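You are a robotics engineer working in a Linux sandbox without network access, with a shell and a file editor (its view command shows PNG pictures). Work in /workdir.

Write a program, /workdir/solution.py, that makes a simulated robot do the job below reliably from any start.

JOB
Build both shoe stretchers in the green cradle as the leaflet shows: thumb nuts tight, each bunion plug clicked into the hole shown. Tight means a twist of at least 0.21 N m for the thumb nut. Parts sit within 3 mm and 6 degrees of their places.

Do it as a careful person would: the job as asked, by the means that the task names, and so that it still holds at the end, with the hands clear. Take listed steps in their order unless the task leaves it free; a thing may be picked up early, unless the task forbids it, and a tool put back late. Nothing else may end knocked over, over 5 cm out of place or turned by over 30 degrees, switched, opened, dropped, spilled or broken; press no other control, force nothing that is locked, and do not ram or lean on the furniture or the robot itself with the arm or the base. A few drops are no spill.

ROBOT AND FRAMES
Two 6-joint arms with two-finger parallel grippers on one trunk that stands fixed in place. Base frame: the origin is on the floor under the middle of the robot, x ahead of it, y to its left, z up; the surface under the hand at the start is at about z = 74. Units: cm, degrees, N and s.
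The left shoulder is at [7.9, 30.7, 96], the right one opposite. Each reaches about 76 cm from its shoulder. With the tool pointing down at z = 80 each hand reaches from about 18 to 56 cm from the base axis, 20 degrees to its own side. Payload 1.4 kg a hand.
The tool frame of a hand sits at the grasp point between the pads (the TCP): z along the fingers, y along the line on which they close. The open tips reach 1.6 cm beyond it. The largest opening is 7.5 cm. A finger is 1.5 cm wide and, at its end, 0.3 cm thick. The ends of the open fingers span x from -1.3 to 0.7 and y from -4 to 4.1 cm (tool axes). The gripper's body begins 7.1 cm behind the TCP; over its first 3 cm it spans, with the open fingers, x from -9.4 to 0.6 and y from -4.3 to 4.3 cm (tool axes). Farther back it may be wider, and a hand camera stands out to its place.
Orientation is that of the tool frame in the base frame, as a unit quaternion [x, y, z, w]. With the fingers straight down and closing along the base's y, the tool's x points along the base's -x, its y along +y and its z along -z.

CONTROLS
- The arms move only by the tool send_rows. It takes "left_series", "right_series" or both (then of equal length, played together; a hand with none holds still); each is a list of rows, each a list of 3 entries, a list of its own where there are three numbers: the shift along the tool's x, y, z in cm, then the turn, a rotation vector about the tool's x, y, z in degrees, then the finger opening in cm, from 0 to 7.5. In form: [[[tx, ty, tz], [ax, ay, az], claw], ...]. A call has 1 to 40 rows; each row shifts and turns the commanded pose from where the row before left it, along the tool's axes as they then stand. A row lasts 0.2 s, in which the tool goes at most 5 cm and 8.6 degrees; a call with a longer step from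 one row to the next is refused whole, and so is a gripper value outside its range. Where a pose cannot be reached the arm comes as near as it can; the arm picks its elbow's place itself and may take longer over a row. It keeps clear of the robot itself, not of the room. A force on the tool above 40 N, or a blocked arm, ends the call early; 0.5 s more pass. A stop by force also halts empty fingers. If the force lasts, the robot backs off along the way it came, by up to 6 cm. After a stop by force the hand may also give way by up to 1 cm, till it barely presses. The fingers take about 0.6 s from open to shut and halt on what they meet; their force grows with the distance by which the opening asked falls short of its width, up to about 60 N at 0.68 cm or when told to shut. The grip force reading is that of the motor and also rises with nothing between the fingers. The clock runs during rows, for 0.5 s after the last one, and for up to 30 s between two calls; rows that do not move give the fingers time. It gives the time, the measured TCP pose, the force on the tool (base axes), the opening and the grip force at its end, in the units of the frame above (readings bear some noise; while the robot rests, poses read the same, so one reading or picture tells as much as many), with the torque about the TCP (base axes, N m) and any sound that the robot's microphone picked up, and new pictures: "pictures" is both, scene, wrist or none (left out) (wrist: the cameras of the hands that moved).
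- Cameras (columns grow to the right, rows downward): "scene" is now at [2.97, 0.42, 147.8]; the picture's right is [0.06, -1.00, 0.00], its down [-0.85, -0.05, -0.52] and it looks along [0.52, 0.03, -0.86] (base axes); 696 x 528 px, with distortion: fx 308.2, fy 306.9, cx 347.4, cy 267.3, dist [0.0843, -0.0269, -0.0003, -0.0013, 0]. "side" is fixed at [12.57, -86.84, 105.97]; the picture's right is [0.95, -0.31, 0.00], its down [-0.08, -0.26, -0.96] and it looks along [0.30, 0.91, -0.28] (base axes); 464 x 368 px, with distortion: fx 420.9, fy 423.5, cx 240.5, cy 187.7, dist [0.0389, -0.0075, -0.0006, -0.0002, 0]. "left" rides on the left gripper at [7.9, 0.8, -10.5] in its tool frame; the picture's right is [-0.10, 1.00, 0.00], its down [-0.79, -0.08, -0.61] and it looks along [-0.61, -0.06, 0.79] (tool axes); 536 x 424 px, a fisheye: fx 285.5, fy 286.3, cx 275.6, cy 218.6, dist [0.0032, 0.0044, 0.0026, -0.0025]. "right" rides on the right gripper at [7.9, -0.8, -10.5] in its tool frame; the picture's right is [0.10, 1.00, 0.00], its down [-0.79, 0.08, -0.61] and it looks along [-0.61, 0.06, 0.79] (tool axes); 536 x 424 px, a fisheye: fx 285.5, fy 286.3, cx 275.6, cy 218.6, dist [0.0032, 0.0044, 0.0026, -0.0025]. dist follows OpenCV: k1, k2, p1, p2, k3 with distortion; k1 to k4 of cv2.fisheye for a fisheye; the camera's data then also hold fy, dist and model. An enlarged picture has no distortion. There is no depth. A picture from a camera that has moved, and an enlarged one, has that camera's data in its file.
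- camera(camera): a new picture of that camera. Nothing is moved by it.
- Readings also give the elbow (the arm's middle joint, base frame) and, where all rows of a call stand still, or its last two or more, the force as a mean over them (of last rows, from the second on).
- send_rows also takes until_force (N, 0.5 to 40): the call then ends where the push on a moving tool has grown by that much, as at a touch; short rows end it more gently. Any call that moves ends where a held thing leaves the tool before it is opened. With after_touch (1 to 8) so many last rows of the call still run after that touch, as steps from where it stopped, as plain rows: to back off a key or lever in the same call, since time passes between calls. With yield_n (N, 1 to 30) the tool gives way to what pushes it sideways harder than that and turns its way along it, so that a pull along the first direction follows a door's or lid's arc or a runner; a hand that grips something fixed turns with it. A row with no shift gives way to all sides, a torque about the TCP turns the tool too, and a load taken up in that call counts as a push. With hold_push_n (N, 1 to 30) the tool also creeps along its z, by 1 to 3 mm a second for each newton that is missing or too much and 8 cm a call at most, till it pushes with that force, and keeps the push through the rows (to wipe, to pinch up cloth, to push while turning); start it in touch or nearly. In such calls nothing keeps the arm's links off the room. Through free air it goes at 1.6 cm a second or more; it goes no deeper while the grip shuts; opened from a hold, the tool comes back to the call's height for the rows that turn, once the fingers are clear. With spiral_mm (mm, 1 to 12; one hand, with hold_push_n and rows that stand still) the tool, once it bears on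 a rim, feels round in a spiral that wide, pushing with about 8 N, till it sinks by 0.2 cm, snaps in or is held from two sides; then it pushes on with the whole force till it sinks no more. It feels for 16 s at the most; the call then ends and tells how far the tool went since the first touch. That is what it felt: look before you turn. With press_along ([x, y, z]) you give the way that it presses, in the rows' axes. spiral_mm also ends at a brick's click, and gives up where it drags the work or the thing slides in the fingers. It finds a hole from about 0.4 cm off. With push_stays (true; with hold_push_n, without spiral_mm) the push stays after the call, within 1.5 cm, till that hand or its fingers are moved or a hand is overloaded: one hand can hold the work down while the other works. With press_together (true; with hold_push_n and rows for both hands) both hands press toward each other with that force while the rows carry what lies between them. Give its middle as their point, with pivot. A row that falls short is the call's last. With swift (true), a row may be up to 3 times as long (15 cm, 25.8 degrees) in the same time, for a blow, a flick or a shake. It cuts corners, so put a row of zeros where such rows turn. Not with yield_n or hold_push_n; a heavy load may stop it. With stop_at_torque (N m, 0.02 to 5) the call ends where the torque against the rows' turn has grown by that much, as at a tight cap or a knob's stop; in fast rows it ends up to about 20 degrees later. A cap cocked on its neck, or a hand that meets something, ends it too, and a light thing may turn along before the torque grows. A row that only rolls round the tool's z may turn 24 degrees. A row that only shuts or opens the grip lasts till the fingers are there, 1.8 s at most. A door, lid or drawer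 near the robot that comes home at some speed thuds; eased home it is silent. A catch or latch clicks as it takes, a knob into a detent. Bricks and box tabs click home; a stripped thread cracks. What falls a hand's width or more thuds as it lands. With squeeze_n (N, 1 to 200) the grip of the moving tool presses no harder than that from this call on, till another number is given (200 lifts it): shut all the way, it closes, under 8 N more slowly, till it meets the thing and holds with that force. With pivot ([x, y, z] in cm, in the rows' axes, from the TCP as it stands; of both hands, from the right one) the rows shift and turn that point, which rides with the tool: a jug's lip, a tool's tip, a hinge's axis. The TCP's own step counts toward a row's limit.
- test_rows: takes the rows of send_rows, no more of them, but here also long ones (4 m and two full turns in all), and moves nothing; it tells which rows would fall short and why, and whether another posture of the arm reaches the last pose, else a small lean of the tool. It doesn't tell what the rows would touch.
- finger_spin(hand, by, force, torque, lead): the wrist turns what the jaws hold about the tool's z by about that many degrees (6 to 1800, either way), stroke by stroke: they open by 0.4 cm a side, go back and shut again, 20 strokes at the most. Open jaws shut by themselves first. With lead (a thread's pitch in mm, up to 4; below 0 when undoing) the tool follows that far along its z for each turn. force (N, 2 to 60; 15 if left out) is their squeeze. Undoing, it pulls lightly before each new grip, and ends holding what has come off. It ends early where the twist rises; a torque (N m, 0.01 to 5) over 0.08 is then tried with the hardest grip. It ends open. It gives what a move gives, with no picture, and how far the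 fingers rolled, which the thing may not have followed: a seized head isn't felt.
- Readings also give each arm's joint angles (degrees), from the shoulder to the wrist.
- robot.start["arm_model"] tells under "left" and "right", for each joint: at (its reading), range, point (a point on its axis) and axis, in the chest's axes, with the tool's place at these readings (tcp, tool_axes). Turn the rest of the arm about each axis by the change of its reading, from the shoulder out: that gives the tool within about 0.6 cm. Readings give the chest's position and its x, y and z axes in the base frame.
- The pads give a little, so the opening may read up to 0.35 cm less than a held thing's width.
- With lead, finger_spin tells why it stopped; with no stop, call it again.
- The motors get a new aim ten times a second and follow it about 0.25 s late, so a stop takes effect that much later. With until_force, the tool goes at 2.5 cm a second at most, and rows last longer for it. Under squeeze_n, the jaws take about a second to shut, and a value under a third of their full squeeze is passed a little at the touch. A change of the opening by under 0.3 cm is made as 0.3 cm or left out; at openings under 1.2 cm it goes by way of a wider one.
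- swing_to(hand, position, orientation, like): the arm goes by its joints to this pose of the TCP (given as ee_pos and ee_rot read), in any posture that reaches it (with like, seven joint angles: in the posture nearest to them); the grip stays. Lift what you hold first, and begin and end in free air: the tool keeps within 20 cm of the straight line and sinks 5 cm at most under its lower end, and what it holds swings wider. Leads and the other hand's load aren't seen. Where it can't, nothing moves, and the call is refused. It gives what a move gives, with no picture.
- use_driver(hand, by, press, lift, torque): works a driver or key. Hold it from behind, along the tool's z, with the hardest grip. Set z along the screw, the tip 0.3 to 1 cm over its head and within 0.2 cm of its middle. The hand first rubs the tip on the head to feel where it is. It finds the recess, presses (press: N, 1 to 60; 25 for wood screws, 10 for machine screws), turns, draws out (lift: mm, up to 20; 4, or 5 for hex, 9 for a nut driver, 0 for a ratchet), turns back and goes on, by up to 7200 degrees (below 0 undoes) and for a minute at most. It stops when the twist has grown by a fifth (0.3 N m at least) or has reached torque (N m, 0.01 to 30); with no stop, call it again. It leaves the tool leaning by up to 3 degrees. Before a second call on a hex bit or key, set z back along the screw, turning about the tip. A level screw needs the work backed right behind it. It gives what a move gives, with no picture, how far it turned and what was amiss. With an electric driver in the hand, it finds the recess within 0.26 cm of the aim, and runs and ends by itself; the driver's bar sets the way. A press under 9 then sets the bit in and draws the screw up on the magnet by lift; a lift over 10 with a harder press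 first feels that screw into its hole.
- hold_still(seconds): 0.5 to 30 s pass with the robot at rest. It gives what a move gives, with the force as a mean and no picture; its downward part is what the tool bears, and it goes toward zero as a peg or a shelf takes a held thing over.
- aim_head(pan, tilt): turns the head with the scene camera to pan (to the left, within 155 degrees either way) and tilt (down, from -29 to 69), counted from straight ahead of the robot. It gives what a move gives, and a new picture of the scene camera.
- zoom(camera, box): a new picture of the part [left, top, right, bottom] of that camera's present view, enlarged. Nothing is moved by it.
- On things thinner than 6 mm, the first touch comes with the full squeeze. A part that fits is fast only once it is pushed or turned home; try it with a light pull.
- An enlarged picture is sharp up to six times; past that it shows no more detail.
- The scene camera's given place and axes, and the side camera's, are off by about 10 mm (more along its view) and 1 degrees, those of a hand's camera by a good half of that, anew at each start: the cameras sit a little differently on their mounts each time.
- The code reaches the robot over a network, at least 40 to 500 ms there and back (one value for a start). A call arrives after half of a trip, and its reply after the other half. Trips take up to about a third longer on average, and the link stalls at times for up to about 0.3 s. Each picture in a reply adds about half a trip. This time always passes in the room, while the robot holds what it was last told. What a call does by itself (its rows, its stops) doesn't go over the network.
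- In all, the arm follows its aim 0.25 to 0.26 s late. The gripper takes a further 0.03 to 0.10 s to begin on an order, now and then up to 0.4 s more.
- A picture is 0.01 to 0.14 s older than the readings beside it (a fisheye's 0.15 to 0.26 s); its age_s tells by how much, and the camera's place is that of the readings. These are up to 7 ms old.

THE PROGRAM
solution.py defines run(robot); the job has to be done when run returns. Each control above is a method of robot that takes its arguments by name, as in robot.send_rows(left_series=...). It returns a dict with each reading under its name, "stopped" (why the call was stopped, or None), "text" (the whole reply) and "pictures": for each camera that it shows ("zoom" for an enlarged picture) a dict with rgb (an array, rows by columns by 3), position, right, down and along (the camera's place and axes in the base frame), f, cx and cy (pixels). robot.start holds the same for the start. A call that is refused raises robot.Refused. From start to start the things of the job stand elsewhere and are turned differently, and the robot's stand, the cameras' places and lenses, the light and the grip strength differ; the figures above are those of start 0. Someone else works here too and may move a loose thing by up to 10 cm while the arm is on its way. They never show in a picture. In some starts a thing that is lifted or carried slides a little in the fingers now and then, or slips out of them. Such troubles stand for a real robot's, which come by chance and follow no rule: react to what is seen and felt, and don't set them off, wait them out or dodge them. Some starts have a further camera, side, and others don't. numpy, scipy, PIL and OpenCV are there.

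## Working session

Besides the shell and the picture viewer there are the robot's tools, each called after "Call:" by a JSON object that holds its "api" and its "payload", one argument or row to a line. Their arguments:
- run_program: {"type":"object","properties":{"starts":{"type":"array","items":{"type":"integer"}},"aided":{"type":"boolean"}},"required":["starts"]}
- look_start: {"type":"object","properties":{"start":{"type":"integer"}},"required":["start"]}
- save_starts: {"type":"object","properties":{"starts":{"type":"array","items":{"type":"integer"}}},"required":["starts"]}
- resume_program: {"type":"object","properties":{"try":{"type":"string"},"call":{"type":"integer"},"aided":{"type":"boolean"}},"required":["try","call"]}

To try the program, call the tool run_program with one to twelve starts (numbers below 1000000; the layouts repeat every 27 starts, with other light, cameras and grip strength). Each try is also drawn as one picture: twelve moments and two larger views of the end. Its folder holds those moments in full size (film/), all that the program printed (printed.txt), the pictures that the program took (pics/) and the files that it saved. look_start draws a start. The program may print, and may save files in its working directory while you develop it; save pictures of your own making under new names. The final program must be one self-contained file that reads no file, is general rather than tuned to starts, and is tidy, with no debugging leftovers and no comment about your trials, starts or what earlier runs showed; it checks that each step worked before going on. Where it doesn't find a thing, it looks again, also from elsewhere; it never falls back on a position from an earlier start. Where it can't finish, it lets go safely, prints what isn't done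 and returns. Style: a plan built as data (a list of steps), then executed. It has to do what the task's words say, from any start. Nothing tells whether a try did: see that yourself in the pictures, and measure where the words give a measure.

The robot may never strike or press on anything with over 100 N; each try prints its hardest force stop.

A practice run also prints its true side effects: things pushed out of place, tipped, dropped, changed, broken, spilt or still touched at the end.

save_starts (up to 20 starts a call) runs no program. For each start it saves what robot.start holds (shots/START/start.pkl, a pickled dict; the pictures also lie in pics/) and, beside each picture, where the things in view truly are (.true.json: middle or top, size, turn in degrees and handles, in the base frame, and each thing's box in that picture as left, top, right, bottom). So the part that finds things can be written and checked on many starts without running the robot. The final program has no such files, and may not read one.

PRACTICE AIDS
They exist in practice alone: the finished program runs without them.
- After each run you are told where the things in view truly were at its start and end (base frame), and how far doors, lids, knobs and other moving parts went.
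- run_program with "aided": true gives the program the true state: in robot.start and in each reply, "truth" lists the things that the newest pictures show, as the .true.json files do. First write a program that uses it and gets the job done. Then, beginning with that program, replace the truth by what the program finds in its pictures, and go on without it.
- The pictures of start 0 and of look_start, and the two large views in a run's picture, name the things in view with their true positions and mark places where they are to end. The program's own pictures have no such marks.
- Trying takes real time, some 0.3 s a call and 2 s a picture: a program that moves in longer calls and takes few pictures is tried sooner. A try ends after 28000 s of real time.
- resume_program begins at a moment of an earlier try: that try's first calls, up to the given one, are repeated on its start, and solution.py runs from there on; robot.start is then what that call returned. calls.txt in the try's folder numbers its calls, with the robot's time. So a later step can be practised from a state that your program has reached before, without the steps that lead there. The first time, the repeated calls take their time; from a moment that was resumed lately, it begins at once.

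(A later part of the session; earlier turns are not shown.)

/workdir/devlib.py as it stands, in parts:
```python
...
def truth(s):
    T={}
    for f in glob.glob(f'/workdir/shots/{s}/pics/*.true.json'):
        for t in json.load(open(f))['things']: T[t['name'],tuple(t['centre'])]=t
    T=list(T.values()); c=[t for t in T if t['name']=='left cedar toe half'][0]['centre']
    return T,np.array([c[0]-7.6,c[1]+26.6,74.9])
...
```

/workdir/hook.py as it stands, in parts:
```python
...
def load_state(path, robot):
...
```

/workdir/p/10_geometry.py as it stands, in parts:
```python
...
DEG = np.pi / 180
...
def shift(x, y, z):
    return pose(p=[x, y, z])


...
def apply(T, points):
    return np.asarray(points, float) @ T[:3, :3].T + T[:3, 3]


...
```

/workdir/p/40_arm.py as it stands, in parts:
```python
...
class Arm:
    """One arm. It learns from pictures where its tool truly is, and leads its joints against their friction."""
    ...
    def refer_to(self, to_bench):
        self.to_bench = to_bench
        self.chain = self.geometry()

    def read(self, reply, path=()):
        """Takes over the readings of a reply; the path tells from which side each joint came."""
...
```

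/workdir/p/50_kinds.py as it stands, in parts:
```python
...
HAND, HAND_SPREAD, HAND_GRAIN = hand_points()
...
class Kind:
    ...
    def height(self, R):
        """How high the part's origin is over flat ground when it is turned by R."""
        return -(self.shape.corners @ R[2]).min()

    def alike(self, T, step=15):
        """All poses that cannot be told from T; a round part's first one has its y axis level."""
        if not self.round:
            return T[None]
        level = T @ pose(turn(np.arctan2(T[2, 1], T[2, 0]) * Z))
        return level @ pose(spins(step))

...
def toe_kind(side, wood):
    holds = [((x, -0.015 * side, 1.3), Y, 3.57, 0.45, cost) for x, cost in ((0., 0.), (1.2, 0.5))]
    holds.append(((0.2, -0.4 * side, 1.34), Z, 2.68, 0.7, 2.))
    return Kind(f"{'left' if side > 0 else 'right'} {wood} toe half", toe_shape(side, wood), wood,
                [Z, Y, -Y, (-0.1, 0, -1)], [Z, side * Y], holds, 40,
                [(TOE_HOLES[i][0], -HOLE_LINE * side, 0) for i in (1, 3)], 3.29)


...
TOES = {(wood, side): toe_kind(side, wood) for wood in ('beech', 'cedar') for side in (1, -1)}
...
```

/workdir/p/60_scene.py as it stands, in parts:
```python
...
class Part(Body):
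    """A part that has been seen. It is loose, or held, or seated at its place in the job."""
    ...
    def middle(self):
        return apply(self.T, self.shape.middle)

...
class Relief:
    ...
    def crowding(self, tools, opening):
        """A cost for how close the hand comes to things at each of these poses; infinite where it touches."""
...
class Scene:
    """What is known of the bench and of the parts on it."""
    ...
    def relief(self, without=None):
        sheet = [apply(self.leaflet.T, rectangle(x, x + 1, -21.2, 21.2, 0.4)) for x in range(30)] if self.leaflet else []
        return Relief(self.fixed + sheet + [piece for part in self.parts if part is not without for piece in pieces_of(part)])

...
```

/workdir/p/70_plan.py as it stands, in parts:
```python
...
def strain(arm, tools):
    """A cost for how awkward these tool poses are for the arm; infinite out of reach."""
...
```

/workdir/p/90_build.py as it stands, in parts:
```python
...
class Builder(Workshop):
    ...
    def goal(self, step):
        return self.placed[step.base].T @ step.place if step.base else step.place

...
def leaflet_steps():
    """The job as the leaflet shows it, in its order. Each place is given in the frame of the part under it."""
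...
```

```bash
cd /workdir && cat p/80_job.py p/90_build.py hook.py e6.py devlib.py
```

```text
# ---------------------------------------------------------------------------------- looking

class Workshop:
    """The robot at the bench: it finds the parts, and moves its hands among them."""

    def __init__(self, robot, wanted):
        self.robot, self.wanted, self.arms = robot, wanted, [Arm(robot, 'left'), Arm(robot, 'right')]
        self.scene, self.head, self.parked = None, None, set()

    def park(self, arm):
        """Takes a hand out of the way, beside the bench."""
        if arm not in self.parked:
            goal = arm.chain.solve(arm.to_bench @ pose(np.diag([-1., 1, -1]), (24, 54 * arm.side, 98)))
            if self.scene:
                arm.follow(route(arm, goal, self.scene.relief(arm.held), arm.claw))
            else:
                arm.follow(np.linspace(arm.q, goal, 12)[1:])
            self.parked.add(arm)

    def travel(self, arm, T, claw=None):
        """Brings a hand to a pose, over everything in between."""
        self.park(next(other for other in self.arms if other is not arm))
        self.parked.discard(arm)
        claw = arm.claw if claw is None else claw
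        arm.follow(route(arm, arm.joints(T), self.scene.relief(arm.held), arm.width if arm.held else claw), claw)

    def find_bench(self):
        """Finds the green cradle with the head's camera, which sets the bench frame."""
        grid = np.stack(np.meshgrid(np.arange(15, 95, 0.5), np.arange(-60, 60, 0.5), TABLE_TOP - TABLE + DECK), -1)[:, :, 0]
        for pan in (5, 30, -20):
            picture = self.robot.aim_head(pan=pan, tilt=56)['pictures']['scene']
            view = View(picture)
            pixels = view.project(grid)
            F, inside = sample(tones(view.rgb), pixels), view.inside(pixels)
            red, yellow, _ = np.moveaxis(F - np.median(F[inside], 0), 2, 0)
            green = cv2.morphologyEx(((red < -0.17) & (yellow > -0.2) & inside).astype(np.uint8), cv2.MORPH_OPEN, np.ones((5, 5)))
            _, labels = cv2.connectedComponents(green)
            spots = grid[labels == 1 + np.argmax(np.bincount(labels.ravel(), minlength=2)[1:])]
            if not 550 < len(spots) / 4 < 950:
                continue
            middle, _, angle = cv2.minAreaRect(spots[:, :2].astype(np.float32))
            to_bench = inverse(pose(turn(((angle + 45) % 90 - 45) * DEG * Z), (*middle, TABLE_TOP - TABLE)))
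            view, bench = View(picture, to_bench), Body(BENCH, np.eye(4))
            align([view], [bench], eye=Body(None, view.T, doubt(1.2, 1.2, 1, 1.5)))
            if bench.match > 0.3:
                self.scene, self.head = Scene(to_bench), view
                self.scene.find_leaflet(view)
                for arm in self.arms:
                    arm.refer_to(to_bench)
                return
        raise Trouble('the green cradle is not in sight')

    def head_views(self):
        """Enlarged pictures of both halves of the bench."""
        for arm in self.arms:
            self.park(arm)
        (x0, x1, y0, y1), views = WORK_AREA, []
        for area in ((x0, x1, -3, y1), (x0, x1, y0, 3)):
            box = self.head.box(rectangle(*area, 0))
            views.append(View(self.robot.zoom(camera='scene', box=box)['pictures']['zoom']))
            views[-1].T = self.head.T
        align([self.head, *views], [self.scene.bench], self.scene.parts, Body(None, self.head.T, doubt(0.4, 0.4, 0.4, 0.4)))
        return views

    def look(self, arm, view=None):
        """Corrects the poses of the tool, of what it holds and of all other parts in a picture from the hand."""
        view = view or arm.picture()
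        eye, held = Body(None, arm.tool(), arm.tool_cov()), arm.held
        if held:
            held.T, held.cov = eye.T @ held.grasp, held.play(eye.T, 0.08, 1.5)
        shown = [part for part in self.scene.parts if view.inside(view.project(apply(part.T, part.kind.hull))).any()]
        for part in self.scene.parts:
            part.match, part.shown = 0., 0
        for part in shown:
            part.cov = part.cov + RESTING
        align([view], [self.scene.bench, *shown], [self.scene.leaflet], eye, held)
        arm.learn(eye.T, eye.cov)
        if held:
            slid = Part(held.kind, held.T, held.play(eye.T, 0.4, 6))
            align([view], [slid], self.scene.others(held))
            if slid.match > held.match + 0.07:
                held.T, held.match = slid.T, slid.match
                held.grasp = held.kind.nearest(inverse(eye.T) @ slid.T, held.grasp)
            held.in_hand = held.kind.nearest(inverse(eye.T) @ held.T, held.grasp)
        return view

    def view_of(self, target, distance, slant=0, earlier=(), arms=None, claw=7.5):
        """Takes the better placed hand to where its camera sees the target. Returns that arm, if there is one."""
        relief, target = self.scene.relief(), np.array(target, float)
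        options = [(*viewpoint(arm, target, distance, relief, slant, earlier), arm) for arm in arms or self.arms]
        T, cost, arm = min(options, key=lambda option: option[1] + 1.5 * (option[2] in self.parked))
        if np.isfinite(cost):
            self.travel(arm, T, claw)
            return arm

    def survey(self):
        """Finds the bench and the parts, and lets each arm learn where its hand truly is."""
        for arm in self.arms:
            self.park(arm)
        self.find_bench()
        views = self.head_views()
        self.scene.find(self.wanted, views)
        for arm in self.arms:
            for x, y, distance, claw in ((-3, 16, 34, 7.5), (6, 32, 30, 2.), (-8, 36, 28, 4.)):
                if self.view_of((x, y * arm.side, 0), distance, arms=[arm], claw=claw):
                    view = arm.picture()
                    arm.find_mount(view)
                    views.append(self.look(arm, view))
        self.scene.find(self.wanted, views)

    def search(self, kind):
        """Looks over the whole bench anew, and then from close by, till no part of this kind is missing."""
        views = self.head_views()
        self.scene.forget(views)
        if kind not in self.scene.find(self.wanted, views):
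            return
        for unusual in (False, True):
            for x, y in ((0, -36), (0, 34), (12, 18), (12, -18), (-10, -18), (-10, 18), (0, 0), (20, -40), (20, 36)):
                if kind not in self.scene.find(self.wanted, views, unusual, views[-1:] if len(views) > 2 else views):
                    return
                arm = self.view_of((x, y, 0), 28, 30 * unusual)
                if arm:
                    views.append(self.look(arm))
            views = views[:2]

    def examine(self, part):
        """Looks closely at a round part from two sides to learn which way it points."""
        views = []
        for _ in range(2):
            middle = apply(part.T, part.kind.anchor)
            arm = self.view_of(middle, 19, 50, views)
            if arm:
                part.cov = doubt(0.2, 0.15, 5, 5)
                view = self.look(arm)
                self.confirm(part)
                views.append(arm.picture(view.box(middle + rectangle(-2, 2, -2, 2, 0))))
        self.scene.orient(part, views)
        return views

    def confirm(self, part):
        """Gives a part up for lost if the last picture does not show it where it was."""
        if part.shown and part.match < 0.8 * GOOD_MATCH:
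            self.scene.parts.remove(part)
            raise Trouble(f'the {part.kind.name} is not where it was')


# ---------------------------------------------------------------------------------- building

Step = namedtuple('Step', 'name kind base place fixing')
TIGHT = 0.32            # N m, with a margin over what is asked
FINGERTIPS = np.array([0.2, 0, 1.6])


class Builder(Workshop):
    """Carries out steps, each of which brings one part to its place and fixes it there."""

    def __init__(self, robot, steps):
        super().__init__(robot, Counter(step.kind for step in steps))
        self.placed, self.done = {}, set()

    def goal(self, step):
        return self.placed[step.base].T @ step.place if step.base else step.place

    def offsets(self, step, part):
        """How far the part's seats are from their places: the most sideways and the most upward."""
        miss = apply(part.T, part.kind.seats) - apply(self.goal(step), part.kind.seats)
        return np.hypot(miss[:, 0], miss[:, 1]).max(), miss[:, 2].max()

    def choose(self, step):
        """The loose part that is best for this step, looked for anew if need be."""
        def loose():
            return [part for part in self.scene.parts if part.kind is step.kind and not part.seated]

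        def price(part):
            try:
                return self.leg(step, part).price
            except Trouble:
                return np.inf

        if sum(part.kind is step.kind for part in self.scene.parts) < self.wanted[step.kind]:
            self.search(step.kind)
        if not loose():
            raise Trouble(f'found no {step.kind.name}')
        return min(loose(), key=price) if len(loose()) > 1 else loose()[0]

    def leg(self, step, part):
        return plan(self.arms, part, step.kind.alike(self.goal(step)), self.scene.relief(part), barred=part.barred)

    def pick(self, part, leg):
        """Takes a part up, after looking at it from right above."""
        arm, kind, grip = leg.arm, part.kind, part.kind.grips[leg.grip]

        def over(height):
            return shift(0, 0, height) @ kind.nearest(part.T, leg.start) @ grip.tool

        self.travel(arm, over(HOVER), grip.opening)
        for height in (2.2, 0):
            part.cov = part.cov + doubt(0.1, 0.02, 0.4, 1.5)
            self.look(arm)
            self.confirm(part)
            arm.move(over(height), step=0.8, free=height > 0)
        self.look(arm)
        if np.linalg.norm(between(arm.tool(), over(0))[:3]) > 0.15:
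            arm.move(over(0), free=False)
        part.take_up(arm.tool(), grip)
        arm.grip(0, kind.squeeze, 6)
        arm.held = part
        if not grip.width - 0.45 < arm.width < grip.width + 0.3:
            part.barred.append((self.arms.index(arm), leg.grip))
            self.let_go(arm)
            raise Trouble(f'the fingers missed the {kind.name}')
        arm.move(shift(0, 0, HOVER) @ arm.tool(), free=False)
        self.look(arm)

    def let_go(self, arm):
        """Opens the fingers, lifts the hand and looks at how the part has come to rest."""
        part = arm.held
        part.T = arm.tool() @ part.in_hand
        arm.grip(part.grip.opening, wait=3)
        arm.held = None
        arm.move(shift(0, 0, HOVER) @ arm.tool(), free=False)
        part.cov = doubt(0.2, 0.2, 3, 3)
        return self.look(arm)

    def put_down(self, arm, goal):
        """Sets the held part down on free ground."""
        part = arm.held
        self.travel(arm, shift(0, 0, 2.5) @ goal @ inverse(part.in_hand))
        self.look(arm)
        arm.move(shift(0, 0, -0.15) @ goal @ inverse(part.in_hand), step=0.5, free=False)
        view = self.let_go(arm)
        part.barred = []
        self.confirm(part)
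        self.scene.lay(part, [view])

    def insert(self, step, arm, planned):
        """Lowers the held part onto its seats, trying afresh until they engage."""
        part, kind = arm.held, step.kind

        def over(height):
            return shift(0, 0, height) @ kind.nearest(self.goal(step), planned) @ inverse(part.in_hand)

        def engaged():
            for body in self.placed.values():
                body.cov = body.cov + doubt(0.06, 0.01, 0.1, 0.4)
            self.look(arm)
            aside, up = self.offsets(step, part)
            return up < kind.gap - 0.25 and aside < 0.3

        self.travel(arm, over(kind.gap + 2))
        for attempt in range(6):
            self.look(arm)
            arm.move(over(kind.gap + 0.45), step=0.6)
            for _ in range(2):
                self.look(arm)
                seats = apply(part.in_hand, kind.seats)
                arm.settle(over(kind.gap), seats, 0.4)
            height = (apply(arm.tool(), seats) - apply(self.goal(step), kind.seats))[:, 2].mean()
            arm.sink(height - kind.gap + 0.75, seats.mean(0))
            if engaged():
                break
            if kind is not SPINDLE and attempt % 2:
                arm.seek(9, 3)
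                arm.reset()
                if engaged():
                    break
            arm.move(shift(0, 0, 1) @ arm.tool(), step=0.5, free=False)
        else:
            raise Trouble(f'the {kind.name} does not go in')
        if not step.fixing and kind.gap > 1:
            arm.move(over(-0.1), step=0.5, free=False)
        arm.push(4, seats.mean(0))

    def do(self, step):
        for _ in range(6):
            part = self.choose(step)
            if part.kind.round:
                self.examine(part)
            leg = self.leg(step, part)
            self.pick(part, leg)
            if leg.final:
                self.insert(step, leg.arm, leg.goal)
                self.finish(step, leg.arm)
                return
            self.put_down(leg.arm, leg.goal)

    def finish(self, step, arm):
        part = arm.held
        self.let_go(arm)
        part.seated, self.placed[step.name] = True, part


def leaflet_steps():
    """The job as the leaflet shows it, in its order. Each place is given in the frame of the part under it."""
    lanes = {'beech': LANE, 'cedar': -LANE}
    steps = [Step(f'{wood} spindle', SPINDLE, None, shift(0, y, DECK), None) for wood, y in lanes.items()]
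    steps += [Step(kind.name, kind, f'{wood} spindle', shift(8.64, 2.6 * side, 0.52), None) for (wood, side), kind in TOES.items()]
    steps += [Step(kind.name, kind, f'{wood} spindle', shift(-9.4, 0, 2.1), None) for wood, kind in HEELS.items()]
    steps += [Step(f'{wood} thumb nut', NUT, f'{wood} spindle', shift(-9.4, 0, 5.8), 'screw') for wood in lanes]
    for kind, wood, side, hole in ((SMALL_PLUG, 'beech', 1, 4), (SMALL_PLUG, 'cedar', 1, 4), (SMALL_PLUG, 'beech', -1, 0),
                                   (SMALL_PLUG, 'cedar', -1, 0), (LARGE_PLUG, 'beech', 1, 2), (LARGE_PLUG, 'cedar', -1, 2),
                                   (LARGE_PLUG, 'cedar', 1, 0)):
        toe, (x, z) = TOES[wood, side].name, TOE_HOLES[hole]
        steps.append(Step(f'{kind.name} in the {toe}', kind, toe, shift(x, -HOLE_LINE * side, z), 'click'))
    return steps


# ======================= development hook
import pickle, time, os, traceback, io
np.set_printoptions(precision=2, suppress=True, linewidth=200)
LOG = []; BASE = [0]
DEVF = open('dev.txt', 'w')
def say(*a):
    print(f'[{BASE[0] + len(LOG)}]', *a, file=DEVF, flush=True)
USUAL = ('clock', 'left', 'right', 'chest', 'head pan', 'taken', 'stopped in')
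class Rec:
    def __init__(self, robot):
        self._r, self.start, self.Refused = robot, robot.start, robot.Refused
    def __getattr__(self, name):
        f = getattr(self._r, name)
        def call(**k):
            try:
                r = f(**k)
            except self.Refused as e:
                LOG.append((name, k, ('refused', str(e)))); say('REFUSED', name, e); raise
            LOG.append((name, k, slim(r)))
            if r.get('stopped'): say('stopped', name, r['stopped'])
            if name not in ('camera', 'zoom', 'aim_head'):
                odd = [l for l in r['text'].split('\n') if l and (not l.startswith(USUAL) or 'sound' in l)]
                if odd: say('TEXT', name, ' | '.join(odd)[:400])
            return r
        return call
def slim(r):
    if not isinstance(r, dict): return r
    r = dict(r)
    r['pictures'] = {n: {**p, 'rgb': cv2.imencode('.png', np.asarray(p['rgb']))[1]} for n, p in (r.get('pictures') or {}).items()}
    return r
def dump(robot):
    pickle.dump((slim(robot.start), LOG), open('log.pkl', 'wb'))
def overlay(view, bodies, sc=1, label=''):
    im = cv2.resize(np.clip(view.rgb, 0, 255).astype(np.uint8)[..., ::-1], None, fx=sc, fy=sc, interpolation=cv2.INTER_CUBIC)
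    for b in [*bodies, *view.hand[:2]]:
        l = view.outline(b); ok = view.clear(l.points, bodies) if b in bodies else np.ones(len(l.points), bool)
        for p, m in zip(np.round((l.pixels[ok] + .5) * sc - .5).astype(int), l.materials[ok]): im[p[1], p[0]] = (0, 0, 255) if m != 'crease' else (255, 255, 0)
    cv2.putText(im, label, (3, 14), 0, .45, (0, 255, 255), 1); return im
def describe(p):
    R = p.T[:3, :3]; return f"{p.kind.name[:14]:14s} {p.middle} tilt {np.arccos(np.clip(R[2,2],-1,1))/DEG:5.1f} yaw {(np.arctan2(R[1,2],R[0,2]) if p.kind.round else np.arctan2(R[1,0],R[0,0]))/DEG:6.1f} m {p.match:.2f} n {p.shown}"
def tw(t): return np.r_[t[:3], t[3:] / DEG]
def now(): return BASE[0] + len(LOG)
def wrap(cls, name):
    def deco(g):
        f = getattr(cls, name); setattr(cls, name, lambda self, *a, **k: g(f, self, *a, **k))
    return deco
def keep(name, im):
    os.makedirs('v', exist_ok=True); cv2.imwrite(f'v/{name}.jpg', im, [1, 92])
CUR = {}
@wrap(Workshop, 'look')
def _(f, self, arm, view=None):
    before = arm.tool(); view = f(self, arm, view); h = arm.held
    extra = f'held m {h.match:.2f}/{h.shown} vs grasp {tw(between(h.grasp, h.in_hand))}' if h else ''
    if h and CUR.get('insert'): extra += f" miss {tw(between(h.kind.nearest(self.goal(CUR['step']), h.T), h.T))}"
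    say('  look', arm.name[0], 'corr', tw(between(before, arm.tool())), f'b {self.scene.bench.match:.2f}/{self.scene.bench.shown}', extra)
    keep(f'{now():04d}', overlay(view, self.scene.bodies(), 1.5, str(now())))
    return view
@wrap(Workshop, 'survey')
def _(f, self):
    t = time.time(); f(self); say('survey', round(time.time() - t), 's; origin', inverse(self.arms[0].to_bench)[:3, 3])
    for p in self.scene.parts: say('  ', describe(p))
@wrap(Workshop, 'search')
def _(f, self, kind):
    old = list(self.scene.parts); t = time.time(); f(self, kind); say('SEARCH', kind.name, round(time.time() - t), 's')
    for p in old:
        if p not in self.scene.parts: say('   gone', describe(p))
    for p in self.scene.parts:
        if p not in old: say('   new', describe(p))
@wrap(Workshop, 'examine')
def _(f, self, part):
    views = f(self, part); say('examined', describe(part))
    if views: keep(f'{now():04d}x', np.hstack([cv2.resize(overlay(v, [part], 1.5), (400, 400)) for v in views]))
    return views
@wrap(Builder, 'pick')
def _(f, self, part, leg):
    g = part.kind.grips[leg.grip]; lean = lambda T: round(np.arccos(-(T @ g.tool)[2, 2]) / DEG)
    say('pick', describe(part), leg.arm.name, 'final' if leg.final else f'STAGE {leg.goal[:3, 3]}', f'price {leg.price:.1f} lean', lean(leg.start), lean(leg.goal), 'mid', g.middle)
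    f(self, part, leg); say('picked width', leg.arm.width, 'vs plan', tw(between(inverse(g.tool), part.in_hand)))
@wrap(Builder, 'insert')
def _(f, self, step, arm, planned):
    CUR.update(step=step, insert=True)
    try: return f(self, step, arm, planned)
    finally: CUR['insert'] = False
@wrap(Builder, 'let_go')
def _(f, self, arm):
    part = arm.held; v = f(self, arm); say('let go', describe(part), np.array(self.offsets(CUR['step'], part))); return v
@wrap(Arm, 'settle')
def _(f, self, T, seats, height, **k):
    n = now(); r = f(self, T, seats, height, **k)
    say('  settle', now() - n, 'moves; seats', (apply(self.tool(), seats) - apply(T, seats)).ravel(), 'bend', round((self.q[2] - self.chain.zero[2]) / DEG)); return r
for _n in ('sink', 'push', 'seek'):
    @wrap(Arm, _n)
    def _(f, self, *a, _n=_n):
        b = self.tool(); r = f(self, *a); say('  ' + _n.upper(), np.round(a[0], 2), '->', r, tw(between(b, self.tool())), self.reply[self.name + '_ft_force']); return r
SHARED = {**{k.name: k for k in [SPINDLE, *TOES.values(), *HEELS.values(), NUT, SMALL_PLUG, LARGE_PLUG]}}
SHARED.update({n + '/s': k.shape for n, k in list(SHARED.items())}); SHARED.update(bench=BENCH, leaflet=LEAFLET, palm=PALM, f1=FINGERS[1], f2=FINGERS[-1])
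CLASSES = {c.__name__: c for c in (Builder, Arm, Chain, View, Body, Part, Scene, Relief, Grip, Step)}
def save_state(b):
    ids = {id(v): n for n, v in {**SHARED, **CLASSES}.items()}; ids[id(b.robot)] = 'robot'; ids[id(b.scene.ground)] = 'ground'
    def flat(o, memo):
        if id(o) in ids: return ('@', ids[id(o)])
        if type(o).__name__ in ('Grip', 'Step'): return ('N', type(o).__name__, [flat(x, memo) for x in o])
        if type(o).__name__ in CLASSES:
            if id(o) not in memo:
                memo[id(o)] = None; memo[id(o)] = (type(o).__name__, {k: flat(v, memo) for k, v in o.__dict__.items() if k not in ('tones',)})
            return ('O', id(o))
        if isinstance(o, dict): return ('D', [(flat(k, memo), flat(v, memo)) for k, v in o.items() if k not in ('pictures', 'truth')])
        if isinstance(o, (list, tuple, set)): return ('L', type(o).__name__, [flat(x, memo) for x in o])
        return ('V', o)
    memo = {}; top = flat(b, memo); os.makedirs('st', exist_ok=True)
    pickle.dump((top, memo, now()), open(f'st/{now()}.pkl', 'wb'))
def load_state(path, robot):
    top, memo, n = pickle.load(open(path, 'rb')); BASE[0] = n
    shared = {**SHARED, **CLASSES, 'robot': robot, 'ground': Relief(pieces_of(Body(BENCH, np.eye(4))))}
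    objs = {i: CLASSES[c].__new__(CLASSES[c]) for i, (c, d) in memo.items()}
    def up(x):
        if x[0] == '@': return shared[x[1]]
        if x[0] == 'N': return CLASSES[x[1]](*map(up, x[2]))
        if x[0] == 'O': return objs[x[1]]
        if x[0] == 'D': return {up(k): up(v) for k, v in x[1]}
        if x[0] == 'L': return dict(list=list, tuple=tuple, set=set)[x[1]](map(up, x[2]))
        return x[1]
    for i, (c, d) in memo.items(): objs[i].__dict__.update({k: up(v) for k, v in d.items()})
    return up(top)
@wrap(Builder, 'do')
def _(f, self, step):
    if step.name in self.done: return f(self, step)
    CUR['step'] = step; say('=====', step.name, 'clock', self.arms[0].reply['clock']); save_state(self); return f(self, step)
def run(robot):
    robot = Rec(robot)
    try:
        steps = leaflet_steps(); b = Builder(robot, steps); b.survey()
        for step in steps[:8]: b.do(step)
        save_state(b); say('END')
    except Exception:
        say(traceback.format_exc()); print(traceback.format_exc()[-300:])
    dump(robot)
import pickle,time,json,glob,sys,os
for f in sorted(glob.glob('/workdir/p/[0-9]*.py')): exec(compile(open(f).read(),f,'exec'))
np.set_printoptions(precision=2,suppress=True,linewidth=200)
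def overlay(view,bodies,sc=1,label=''):
    im=cv2.resize(np.clip(view.rgb,0,255).astype(np.uint8)[...,::-1],None,fx=sc,fy=sc,interpolation=cv2.INTER_CUBIC)
    for b in [*bodies,*view.hand[:2]]:
        l=view.outline(b); ok=view.clear(l.points,bodies) if b in bodies else np.ones(len(l.points),bool)
        for p,m in zip(np.round((l.pixels[ok]+.5)*sc-.5).astype(int),l.materials[ok]): im[p[1],p[0]]=(0,0,255) if m!='crease' else (255,255,0)
    cv2.putText(im,label,(3,14),0,.45,(0,255,255),1); return im
def tile(ims,cols,out='viz/m.png'):
    h=max(i.shape[0] for i in ims); w=max(i.shape[1] for i in ims); M=np.zeros(((len(ims)+cols-1)//cols*h,cols*w,3),np.uint8)
    for k,i in enumerate(ims): M[k//cols*h:k//cols*h+i.shape[0],k%cols*w:k%cols*w+i.shape[1]]=i
    cv2.imwrite(out,M)
def truth(s):
    T={}
    for f in glob.glob(f'/workdir/shots/{s}/pics/*.true.json'):
        for t in json.load(open(f))['things']: T[t['name'],tuple(t['centre'])]=t
    T=list(T.values()); c=[t for t in T if t['name']=='left cedar toe half'][0]['centre']
    return T,np.array([c[0]-7.6,c[1]+26.6,74.9])
KINDS={k.name:k for k in [SPINDLE,*TOES.values(),*HEELS.values(),NUT,SMALL_PLUG,LARGE_PLUG]}; KINDS['stretcher spindle']=SPINDLE
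def describe(p):
    R=p.T[:3,:3]; return f"{p.kind.name[:14]:14s} {p.middle} tilt {np.arccos(np.clip(R[2,2],-1,1))/DEG:5.1f} yaw {(np.arctan2(R[1,2],R[0,2]) if p.kind.round else np.arctan2(R[1,0],R[0,0]))/DEG:6.1f} m {p.match:.2f} n {p.shown}"
def fat(r):
    if not isinstance(r,dict): return r
    r=dict(r); r['pictures']={n:{**p,'rgb':cv2.imdecode(p['rgb'],1)} for n,p in r['pictures'].items()}; return r
class EndOfLog(BaseException): pass
class Replay:
    class Refused(Exception): pass
    def __init__(s,run,start='*',upto=10**9):
        st,s.log=pickle.load(open(glob.glob(f'/workdir/runs/{run:03d}_start{start}/log.pkl')[0],'rb')); s.start=fat(st); s.i=0; s.upto=upto
    def __getattr__(s,name):
        def call(**k):
            if s.i>=min(len(s.log),s.upto): raise EndOfLog()
            n,kk,r=s.log[s.i]
            if n!=name: raise EndOfLog(f'{s.i}: {n} logged, {name} asked')
            s.i+=1
            if isinstance(r,tuple): raise s.Refused(r[1])
            return fat(r)
        return call
WANTED = {SPINDLE: 2, **{k: 1 for k in TOES.values()}, **{k: 1 for k in HEELS.values()}, NUT: 2, SMALL_PLUG: 4, LARGE_PLUG: 3}
def cooked(d):
    v=View.__new__(View); v.__dict__.update(d); v.hand=[]; return v
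```

View /workdir/start0/pics/000_scene.png

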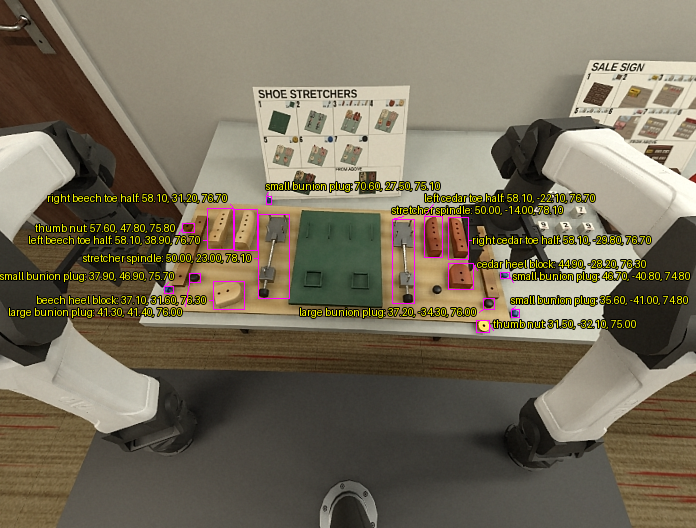

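```bash
cd /workdir && ls runs/016_start0 runs/016_start0/st && cat > t7.py <<'EOF'
exec(open('devlib.py').read())
import os; os.chdir('/tmp'); exec(open('/workdir/hook.py').read())
class R: start=None
b=load_state('/workdir/runs/016_start0/st/217.pkl',R())
steps=leaflet_steps(); step=steps[5]; print(step.name)
part=[p for p in b.scene.parts if p.kind is step.kind][0]
rel=b.scene.relief(part); goal=b.goal(step); print(goal[:3,3])
for arm in b.arms:
    tools=goal@step.kind.tools
    s=strain(arm,tools)
    for i in np.flatnonzero(np.isfinite(s)):
        g=step.kind.grips[i]
        c=[rel.crowding(tools[i:i+1],g.width+2*r)[0] for r in (.45,.3,.2,.1)]
        pts=apply(tools[i],HAND+HAND_SPREAD*g.opening); layer=np.array([1,2,4])[HAND_GRAIN]
        gaps=pts[:,2]-rel.height(pts,layer); k=gaps.argmin()
        print(arm.name,i,g.middle,'lean',round(np.arccos(-tools[i,2,2])/DEG),'strain %.1f'%s[i],c,HAND[k],pts[k],round(gaps[k],2))
EOF
python3 t7.py; tail -30 runs/016_start0/dev.txt
```

```text
runs/016_start0:
calls.txt
dev.txt
film
film.png
log.pkl
pics
printed.txt
solution.py
st
v

runs/016_start0/st:
103.pkl
131.pkl
159.pkl
20.pkl
217.pkl
73.pkl
right cedar toe half
[ 8.51 -8.88  2.  ]
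left 59 [0.   0.01 1.3 ] lean 60 strain 2.1 [np.float64(inf), np.float64(inf), np.float64(inf), np.float64(inf)] [ 10.7   1.7 -12.2] [-8.32 -7.09  0.79] -2.76
left 60 [0.   0.01 1.3 ] lean 60 strain 2.1 [np.float64(inf), np.float64(inf), np.float64(inf), np.float64(inf)] [ 10.7   1.7 -12.2] [-8.   -7.09  0.44] -3.11
left 61 [0.   0.01 1.3 ] lean 50 strain 2.1 [np.float64(inf), np.float64(inf), np.float64(inf), np.float64(inf)] [ 0.7   1.04 -1.8 ] [ 5.9  -5.59  4.78] -0.84
left 62 [0.   0.01 1.3 ] lean 50 strain 2.2 [np.float64(inf), np.float64(inf), np.float64(inf), np.float64(inf)] [ 0.7   1.04 -1.8 ] [ 6.15 -5.59  4.38] -1.24
left 196 [1.2  0.01 1.3 ] lean 60 strain 2.1 [np.float64(inf), np.float64(inf), np.float64(inf), np.float64(inf)] [ 10.7   1.7 -12.2] [-7.12 -7.09  0.8 ] -4.58
left 197 [1.2  0.01 1.3 ] lean 60 strain 2.1 [np.float64(inf), np.float64(inf), np.float64(inf), np.float64(inf)] [ 10.7   1.7 -12.2] [-6.8  -7.09  0.44] -3.11
left 198 [1.2  0.01 1.3 ] lean 50 strain 2.9 [np.float64(inf), np.float64(inf), np.float64(inf), np.float64(inf)] [ 10.7   1.7 -12.2] [-7.3  -7.1   3.76] -1.61
left 199 [1.2  0.01 1.3 ] lean 50 strain 3.0 [np.float64(inf), np.float64(inf), np.float64(inf), np.float64(inf)] [ 10.7   1.7 -12.2] [-7.05 -7.1   3.35] -2.02
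right 59 [0.   0.01 1.3 ] lean 60 strain 2.1 [np.float64(inf), np.float64(inf), np.float64(inf), np.float64(inf)] [ 10.7   1.7 -12.2] [-8.32 -7.09  0.79] -2.76
right 60 [0.   0.01 1.3 ] lean 60 strain 2.1 [np.float64(inf), np.float64(inf), np.float64(inf), np.float64(inf)] [ 10.7   1.7 -12.2] [-8.   -7.09  0.44] -3.11
right 61 [0.   0.01 1.3 ] lean 50 strain 1.4 [np.float64(inf), np.float64(inf), np.float64(inf), np.float64(inf)] [ 0.7   1.04 -1.8 ] [ 5.9  -5.59  4.78] -0.84
right 62 [0.   0.01 1.3 ] lean 50 strain 1.4 [np.float64(inf), np.float64(inf), np.float64(inf), np.float64(inf)] [ 0.7   1.04 -1.8 ] [ 6.15 -5.59  4.38] -1.24
right 63 [0.   0.01 1.3 ] lean 40 strain 1.2 [np.float64(inf), np.float64(inf), np.float64(inf), np.float64(inf)] [ 0.7   1.04 -1.8 ] [ 6.19 -5.6   5.21] -0.41
right 64 [0.   0.01 1.3 ] lean 40 strain 1.2 [np.float64(inf), np.float64(inf), np.float64(inf), np.float64(inf)] [ 0.7   1.04 -1.8 ] [ 6.37 -5.6   4.77] -0.85
right 196 [1.2  0.01 1.3 ] lean 60 strain 2.1 [np.float64(inf), np.float64(inf), np.float64(inf), np.float64(inf)] [ 10.7   1.7 -12.2] [-7.12 -7.09  0.8 ] -4.58
right 197 [1.2  0.01 1.3 ] lean 60 strain 2.1 [np.float64(inf), np.float64(inf), np.float64(inf), np.float64(inf)] [ 10.7   1.7 -12.2] [-6.8  -7.09  0.44] -3.11
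right 198 [1.2  0.01 1.3 ] lean 50 strain 1.4 [np.float64(inf), np.float64(inf), np.float64(inf), np.float64(inf)] [ 10.7   1.7 -12.2] [-7.3  -7.1   3.76] -1.61
right 199 [1.2  0.01 1.3 ] lean 50 strain 1.4 [np.float64(inf), np.float64(inf), np.float64(inf), np.float64(inf)] [ 10.7   1.7 -12.2] [-7.05 -7.1   3.35] -2.02
right 200 [1.2  0.01 1.3 ] lean 40 strain 1.8 [np.float64(inf), np.float64(inf), np.float64(inf), np.float64(inf)] [ 0.7   1.41 -2.7 ] [ 6.81 -5.23  5.91] 0.29
right 201 [1.2  0.01 1.3 ] lean 40 strain 1.9 [np.float64(inf), np.float64(inf), np.float64(inf), np.float64(inf)] [ 0.7   1.41 -2.7 ] [ 6.99 -5.23  5.47] -0.15
[191]   look r corr [-0.   -0.08 -0.03 -0.03  0.01  0.02] b 0.31/537 held m 0.78/264 vs grasp [ 0.07  0.07 -0.01 -0.62  1.26 -0.17] miss [ 0.35  0.17  3.16 -1.16  0.6   0.92]
[193]   look r corr [ 0.01 -0.07  0.   -0.05  0.08 -0.01] b 0.30/634 held m 0.77/264 vs grasp [ 0.07  0.07 -0.   -0.6   1.34 -0.18] miss [ 0.44  0.28  4.37 -1.09  0.63  1.16]
[195]   look r corr [ 0.03 -0.06  0.   -0.03 -0.06 -0.04] b 0.33/559 held m 0.77/264 vs grasp [ 0.07  0.07 -0.   -0.64  1.36 -0.17] miss [ 0.2   0.09  4.16  0.05 -0.56  0.39]
[202]   settle 7 moves; seats [-0.11 -0.    0.29 -0.11  0.02  0.28] bend 39
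[203]   look r corr [ 0.01 -0.02  0.01 -0.01  0.01 -0.  ] b 0.30/540 held m 0.76/265 vs grasp [ 0.06  0.07 -0.02 -0.62  1.15 -0.16] miss [-0.09 -0.01  3.61 -0.07 -0.04  0.27]
[210]   settle 7 moves; seats [ 0.01 -0.03 -0.02  0.01 -0.02 -0.  ] bend 39
[211]   SINK 0.74 -> None [-0.01  0.02 -0.82  0.03  0.28 -0.29] [-2.1, -0.8, -0.1]
[212]   look r corr [ 0.02  0.01  0.02  0.01  0.01 -0.01] b 0.28/497 held m 0.77/264 vs grasp [ 0.07  0.06 -0.02 -0.53  1.27 -0.24] miss [ 0.01  0.01  2.45 -0.4   0.23 -0.19]
[214]   PUSH 4 -> False [-0.02  0.02 -0.08  0.03  0.11  0.1 ] [-1.9, -1.8, 2.4]
[217]   look r corr [-0.05  0.1   0.09  0.08 -0.06  0.2 ] b 0.29/556 
[217] let go left cedar toe [ 8.52 -3.73  3.81] tilt   0.4 yaw   -0.1 m 0.77 n 274 [ 0.05 -0.  ]
[217] ===== right cedar toe half clock 237.4
[217] Traceback (most recent call last):
  File "solution.py", line 1768, in run
    for step in steps[:8]: b.do(step)
                           ~~~~^^^^^^
  File "solution.py", line 1680, in <lambda>
    f = getattr(cls, name); setattr(cls, name, lambda self, *a, **k: g(f, self, *a, **k))
                                                                     ~^^^^^^^^^^^^^^^^^^
  File "solution.py", line 1763, in _
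    CUR['step'] = step; say('=====', step.name, 'clock', self.arms[0].reply['clock']); save_state(self); return f(self, step)
                                                                                                                ~^^^^^^^^^^^^
  File "solution.py", line 1607, in do
    leg = self.leg(step, part)
  File "solution.py", line 1515, in leg
    return plan(self.arms, part, step.kind.alike(self.goal(step)), self.scene.relief(part), barred=part.barred)
  File "solution.py", line 1232, in plan
    raise Trouble(f'neither hand can {"place" if np.isfinite(first).any() else "get at"} the {kind.name}')
<run_path>.Trouble: neither hand can place the right cedar toe half
```

```bash
cd /workdir && python3 - <<'EOF'
import re
s=open('p/50_kinds.py').read()
s=s.replace("""    holds = [((x, -0.015 * side, 1.3), Y, 3.57, 0.45, cost) for x, cost in ((0., 0.), (1.2, 0.5))]
""","""    holds = [((x, -0.015 * side, 1.5), Y, 3.57, 0.45, cost) for x, cost in ((-0.4, 0.), (1.2, 0.5))]
    holds.append(((-4.6, -0.15 * side, 2.5), Y, 3.32, 0.5, 2.))
""")
open('p/50_kinds.py','w').write(s)
EOF
cat > t8.py <<'EOF'
exec(open('devlib.py').read())
class R: pass
steps=leaflet_steps()
seen=set()
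for s in range(17):
    T,o=truth(s); key=tuple(np.round(o,1))
    r=R(); r.start=pickle.load(open(f'shots/{s}/start.pkl','rb'))
    print(s,o,r.start['chest position'],end=' ')
    if key in seen: print(); continue
    seen.add(key)
    arms=[Arm(r,'left'),Arm(r,'right')]; tb=shift(*-o)
    for a in arms: a.refer_to(tb)
    sc=Scene(tb); placed={}
    out=[]
    for st in steps:
        goal=placed[st.base].T@st.place if st.base else st.place
        rel=sc.relief(); best=[]
        k=st.kind
        for arm in arms:
            poses=k.alike(shift(0,0,.5*(k in TOES.values()))@goal)
            tools=poses[:,None]@k.tools; cost=strain(arm,tools); some=np.isfinite(cost)
            op=np.broadcast_to([g.width+.5 for g in k.grips],cost.shape)
            cost[some]+=rel.crowding(tools[some],op[some]); cost+=[g.cost for g in k.grips]
            i,g=np.unravel_index(cost.argmin(),cost.shape)
            best.append((cost.min(),arm.name[0],round(np.arccos(-tools[i,g,2,2])/DEG),k.grips[g].middle[0]))
        b=min(best); out.append(f'{b[0]:.1f}{b[1]}{b[2]}'+('R' if b[3]<-4 else '')+('*' if max(best)[0]==np.inf else ''))
        placed[st.name]=p=Part(k,goal,None); sc.parts.append(p)
    print(' '.join(out))
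EOF
python3 t8.py
```

```text
0 [50.5  4.5 74.9] [0.01, -0.02, 95.99] 0.2l20 0.5r30 1.2l30* 2.4l40 4.2l40 4.0r40 0.0l0 0.2r20 0.0l0 0.1r5 2.4l45* 3.0l55 1.1l30 1.3r35 1.4l35* 2.4r45* 1.5l35
1 [50.5  9.5 74.9] [0.01, 0.01, 96.0] 0.1l10* 0.5l30 0.6l30* 1.6l30* 1.8l40 6.6l50R 0.0l0 0.1l10 0.0l0 0.0l0 2.2l40* 2.7l50 1.0l25 1.4l35 1.3l35* 2.7r50 1.3l30
2 [50.5 14.5 74.9] [0.0, 0.01, 96.0] 0.1l10* 0.2l20 0.5l30* 1.0l30* 1.4l40* 3.2l40 0.0l0 0.1l10 0.0l0 0.0l0 1.7l35* 2.4l45 1.0l25 1.2l30 1.2l30* 2.7l50 1.1l30
3 [40.5  9.5 74.9] [-0.0, 0.0, 96.0] 0.0l0 0.1l10 0.1l10* 0.3l10 0.3l20 0.9l30 0.0l0 0.0l0 0.0l0 0.0l0 0.8l20 1.1l30 0.6l0 0.8l15 0.7l15* 1.1l30 0.6l5
4 [50.5 19.5 74.9] [-0.0, -0.0, 96.0] 0.1l10* 0.2l20 0.5l30* 0.9l30* 0.7l30* 2.1l40* 0.0l0* 0.0l0 0.0l0 0.0l0 1.5l35* 2.3l40* 0.9l20* 1.1l30 1.1l30* 1.7l35 1.0l25
5 [45.5 14.5 74.9] [-0.0, -0.01, 96.0] 0.0l0* 0.1l10 0.2l20* 0.6l20* 0.5l30 1.0l30 0.0l0 0.0l0 0.0l0 0.0l0 1.1l30* 1.3l35 0.6l0 1.0l25 0.8l20* 1.3l35 0.7l15
6 [50.5 19.5 74.9] [-0.01, -0.02, 96.0] 
7 [50.5 24.5 74.9] [0.0, 0.01, 95.98] 0.1l10* 0.1l10* 0.5l30* 0.9l30* 0.5l30* 1.2l30* 0.0l0* 0.0l0 0.0l0 0.0l0 1.5l35* 1.9l35* 0.8l20* 1.0l25 1.1l30* 1.3l35* 0.9l20
8 [45.5 19.5 74.9] [0.0, -0.0, 96.0] 0.0l0* 0.1l10 0.2l20* 0.6l20* 0.3l20* 0.9l30 0.0l0 0.0l0 0.0l0 0.0l0 1.1l25* 1.2l30 0.6l0 0.8l15 0.8l20* 1.1l30 0.7l5
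9 [40.5 19.5 74.9] [-0.01, 0.0, 95.99] 0.0l0* 0.0l0 0.1l10* 0.1l10* 0.1l10 0.6l20 0.0l0 0.0l0 0.0l0 0.0l0 0.8l15* 0.9l20 0.6l0 0.6l0 0.7l10* 0.8l20 0.6l0
10 [50.5  4.5 74.9] [0.0, -0.0, 96.02] 
11 [50.5 14.5 74.9] [-0.01, 0.02, 96.0] 
12 [55.5 14.5 74.9] [-0.01, 0.02, 96.0] 0.2l20* 0.5l30 1.6l40* 3.3l40* 3.6l40* 6.6l50R* 0.1l10* 0.2l20 0.0l0 0.0l5 2.7l50* 3.1l55* 1.3l35* 2.3l40 2.4l40* 6.8l50* 1.6l35
13 [50.5 19.5 74.9] [0.0, -0.01, 95.98] 
14 [45.5 19.5 74.9] [0.01, -0.0, 96.0] 
15 [40.5  4.5 74.9] [-0.01, -0.0, 96.0] 0.0l0 0.1r10 0.2l20 0.6l20 0.5l30 0.9r30 0.0l0 0.0l0 0.0l0 0.0l0 1.0l25 1.3l35 0.6l0 0.7r10 0.8l15 1.0r25 0.8l20
16 [55.5 19.5 74.9] [-0.01, 0.0, 96.02] 0.2l20* 0.5l30* 1.6l40* 2.6l40* 2.1l40* 5.9l30R* 0.1l10* 0.1l10 0.0l0 0.0l0 2.7l50* 3.0l50* 1.2l30* 1.5l35 2.3l40* 3.4l50* 1.3l35
```

```bash
cd /workdir && grep -hE "settle|SINK|SEEK|=====|let go" runs/016_start0/dev.txt | cut -c1-130; cat e7.py
```

```text
[20] ===== beech spindle clock 49.2
[42]   settle 7 moves; seats [ 0.02 -0.01  0.18  0.02  0.    0.12] bend 60
[45]   settle 2 moves; seats [ 0.1  -0.11  0.33  0.1  -0.05  0.3 ] bend 60
[46]   SINK 1.07 -> None [-0.04  0.17 -0.42  0.3   0.25  0.38] [-0.4, -0.3, 1.7]
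[52]   settle 1 moves; seats [ 0.17 -0.08  0.32  0.16 -0.04  0.41] bend 61
[53]   settle 0 moves; seats [ 0.16 -0.11  0.35  0.16 -0.08  0.35] bend 61
[54]   SINK 1.1 -> None [-0.11 -0.21 -0.13 -0.01  0.12 -0.23] [-4.7, 3.0, 2.3]
[61]   settle 2 moves; seats [ 0.06 -0.06  0.19  0.06 -0.07  0.31] bend 62
[67]   settle 5 moves; seats [ 0.13 -0.05  0.3   0.13 -0.06  0.53] bend 62
[68]   SINK 1.17 -> None [-0.16  0.07 -0.77  0.42  0.4   0.2 ] [-5.1, 2.2, -1.5]
[73] let go spindle        [-1.48  6.23  4.59] tilt   0.5 yaw    0.1 m 0.54 n 322 [0.08 0.06]
[73] ===== cedar spindle clock 120.8
[95]   settle 7 moves; seats [0.04 0.03 0.11 0.04 0.04 0.04] bend 68
[97]   settle 1 moves; seats [0.1  0.02 0.25 0.1  0.05 0.53] bend 68
[98]   SINK 1.14 -> None [-0.26  0.09 -0.79 -0.6   0.32 -0.07] [-4.5, -4.2, -1.3]
[103] let go spindle        [-1.6  -6.27  4.55] tilt   0.2 yaw   -0.0 m 0.53 n 375 [0.11 0.04]
[103] ===== left beech toe half clock 125.5
[122]   settle 4 moves; seats [ 0.14 -0.03  0.51  0.14 -0.02  0.53] bend 56
[124]   settle 1 moves; seats [ 0.12 -0.05  0.42  0.12 -0.05  0.44] bend 55
[125]   SINK 1.18 -> None [-0.15  0.17 -1.03  0.28  0.83  0.1 ] [-5.8, 1.4, -0.7]
[131] let go left beech toe [8.64 8.82 3.8 ] tilt   0.3 yaw   -0.6 m 0.81 n 288 [0.02 0.08]
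[131] ===== right beech toe half clock 198.0
[150]   settle 6 moves; seats [ 0.11 -0.05  0.42  0.11 -0.08  0.39] bend 41
[152]   settle 1 moves; seats [ 0.14 -0.04  0.46  0.14 -0.05  0.43] bend 41
[153]   SINK 1.19 -> None [-0.06  0.06 -0.72 -0.01  0.39  0.37] [-0.1, -0.4, 1.5]
[159] let go right beech to [8.7  3.66 3.78] tilt   0.2 yaw   -0.3 m 0.84 n 245 [ 0.08 -0.01]
[159] ===== left cedar toe half clock 232.0
[181]   settle 7 moves; seats [0.19 0.13 0.03 0.18 0.12 0.08] bend 36
[189]   settle 7 moves; seats [0.35 0.23 0.46 0.35 0.28 0.51] bend 34
[190]   SINK 1.23 -> None [ 0.04  0.   -0.58 -0.42  0.4   0.29] [8.7, 6.8, 2.7]
[202]   settle 7 moves; seats [-0.11 -0.    0.29 -0.11  0.02  0.28] bend 39
[210]   settle 7 moves; seats [ 0.01 -0.03 -0.02  0.01 -0.02 -0.  ] bend 39
[211]   SINK 0.74 -> None [-0.01  0.02 -0.82  0.03  0.28 -0.29] [-2.1, -0.8, -0.1]
[217] let go left cedar toe [ 8.52 -3.73  3.81] tilt   0.4 yaw   -0.1 m 0.77 n 274 [ 0.05 -0.  ]
[217] ===== right cedar toe half clock 237.4
    CUR['step'] = step; say('=====', step.name, 'clock', self.arms[0].reply['clock']); save_state(self); return f(self, step)
def run(robot):
    robot = Rec(robot)
    try:
        a = Arm(robot, 'left'); rng = np.random.default_rng(1)
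        for lean, p in ((25, (55, 12, 88)), (45, (62, 10, 86))):
            T = pose(turn(-20 * DEG * Z) @ turn(-lean * DEG * Y) @ np.diag([-1., 1, -1]), p)
            q0 = a.chain.solve(T); a.reset(q0); say('bend', (q0[2] - a.chain.zero[2]) / DEG)
            J = a.chain.forward(q0)[1]; wr = np.array([0, 0, 0, 1, 1, 0]) * DEG; up = np.linalg.solve(J, np.r_[0, 0, 1, 0, 0, 0]); sh = -np.eye(6)[1] * DEG
            W = dict(step15=[1.5 * wr] * 2, step3=[3 * wr] * 2, ramp=[k * wr for k in (2, 2, 1.5, 1, .5)], dither=[k * wr for k in (2, -1.6, 1.2, -.9, .6, -.3)],
                     lift=[k * up for k in (1, 2, 2, 1)], liftslow=[k * up for k in (1, 2, 2, 1.7, 1.4, 1.1, .8, .6, .4, .2)],
                     shoulder=[k * sh for k in (2, 3.5, 3.5, 3, 2.5, 2, 1.5, 1, .5)], shoulderfast=[k * sh for k in (3.5, 3.5, 1.7)],
                     allj=[k * (sh + np.array([1, 0, -1, 1, 1, 1]) * DEG) for k in (2.5, 2.5, 1.2)])
            for name, w in W.items():
                E = []
                for k in range(9):
                    aim = q0 + rng.normal(0, .15, 6) * DEG * (wr > 0) * (name[:4] != 'shou')
                    a.send([aim + d for d in w] + [aim] * 2); E.append(a.q - aim)
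                E = np.array(E[1:]); say(f'{name:12s}', 'mean', E.mean(0) / DEG, 'sd', E.std(0) / DEG, 'tcp', (E @ J[:3].T).std(0))
    except Exception:
        say(traceback.format_exc()); print(traceback.format_exc()[-300:])
    dump(robot)
```

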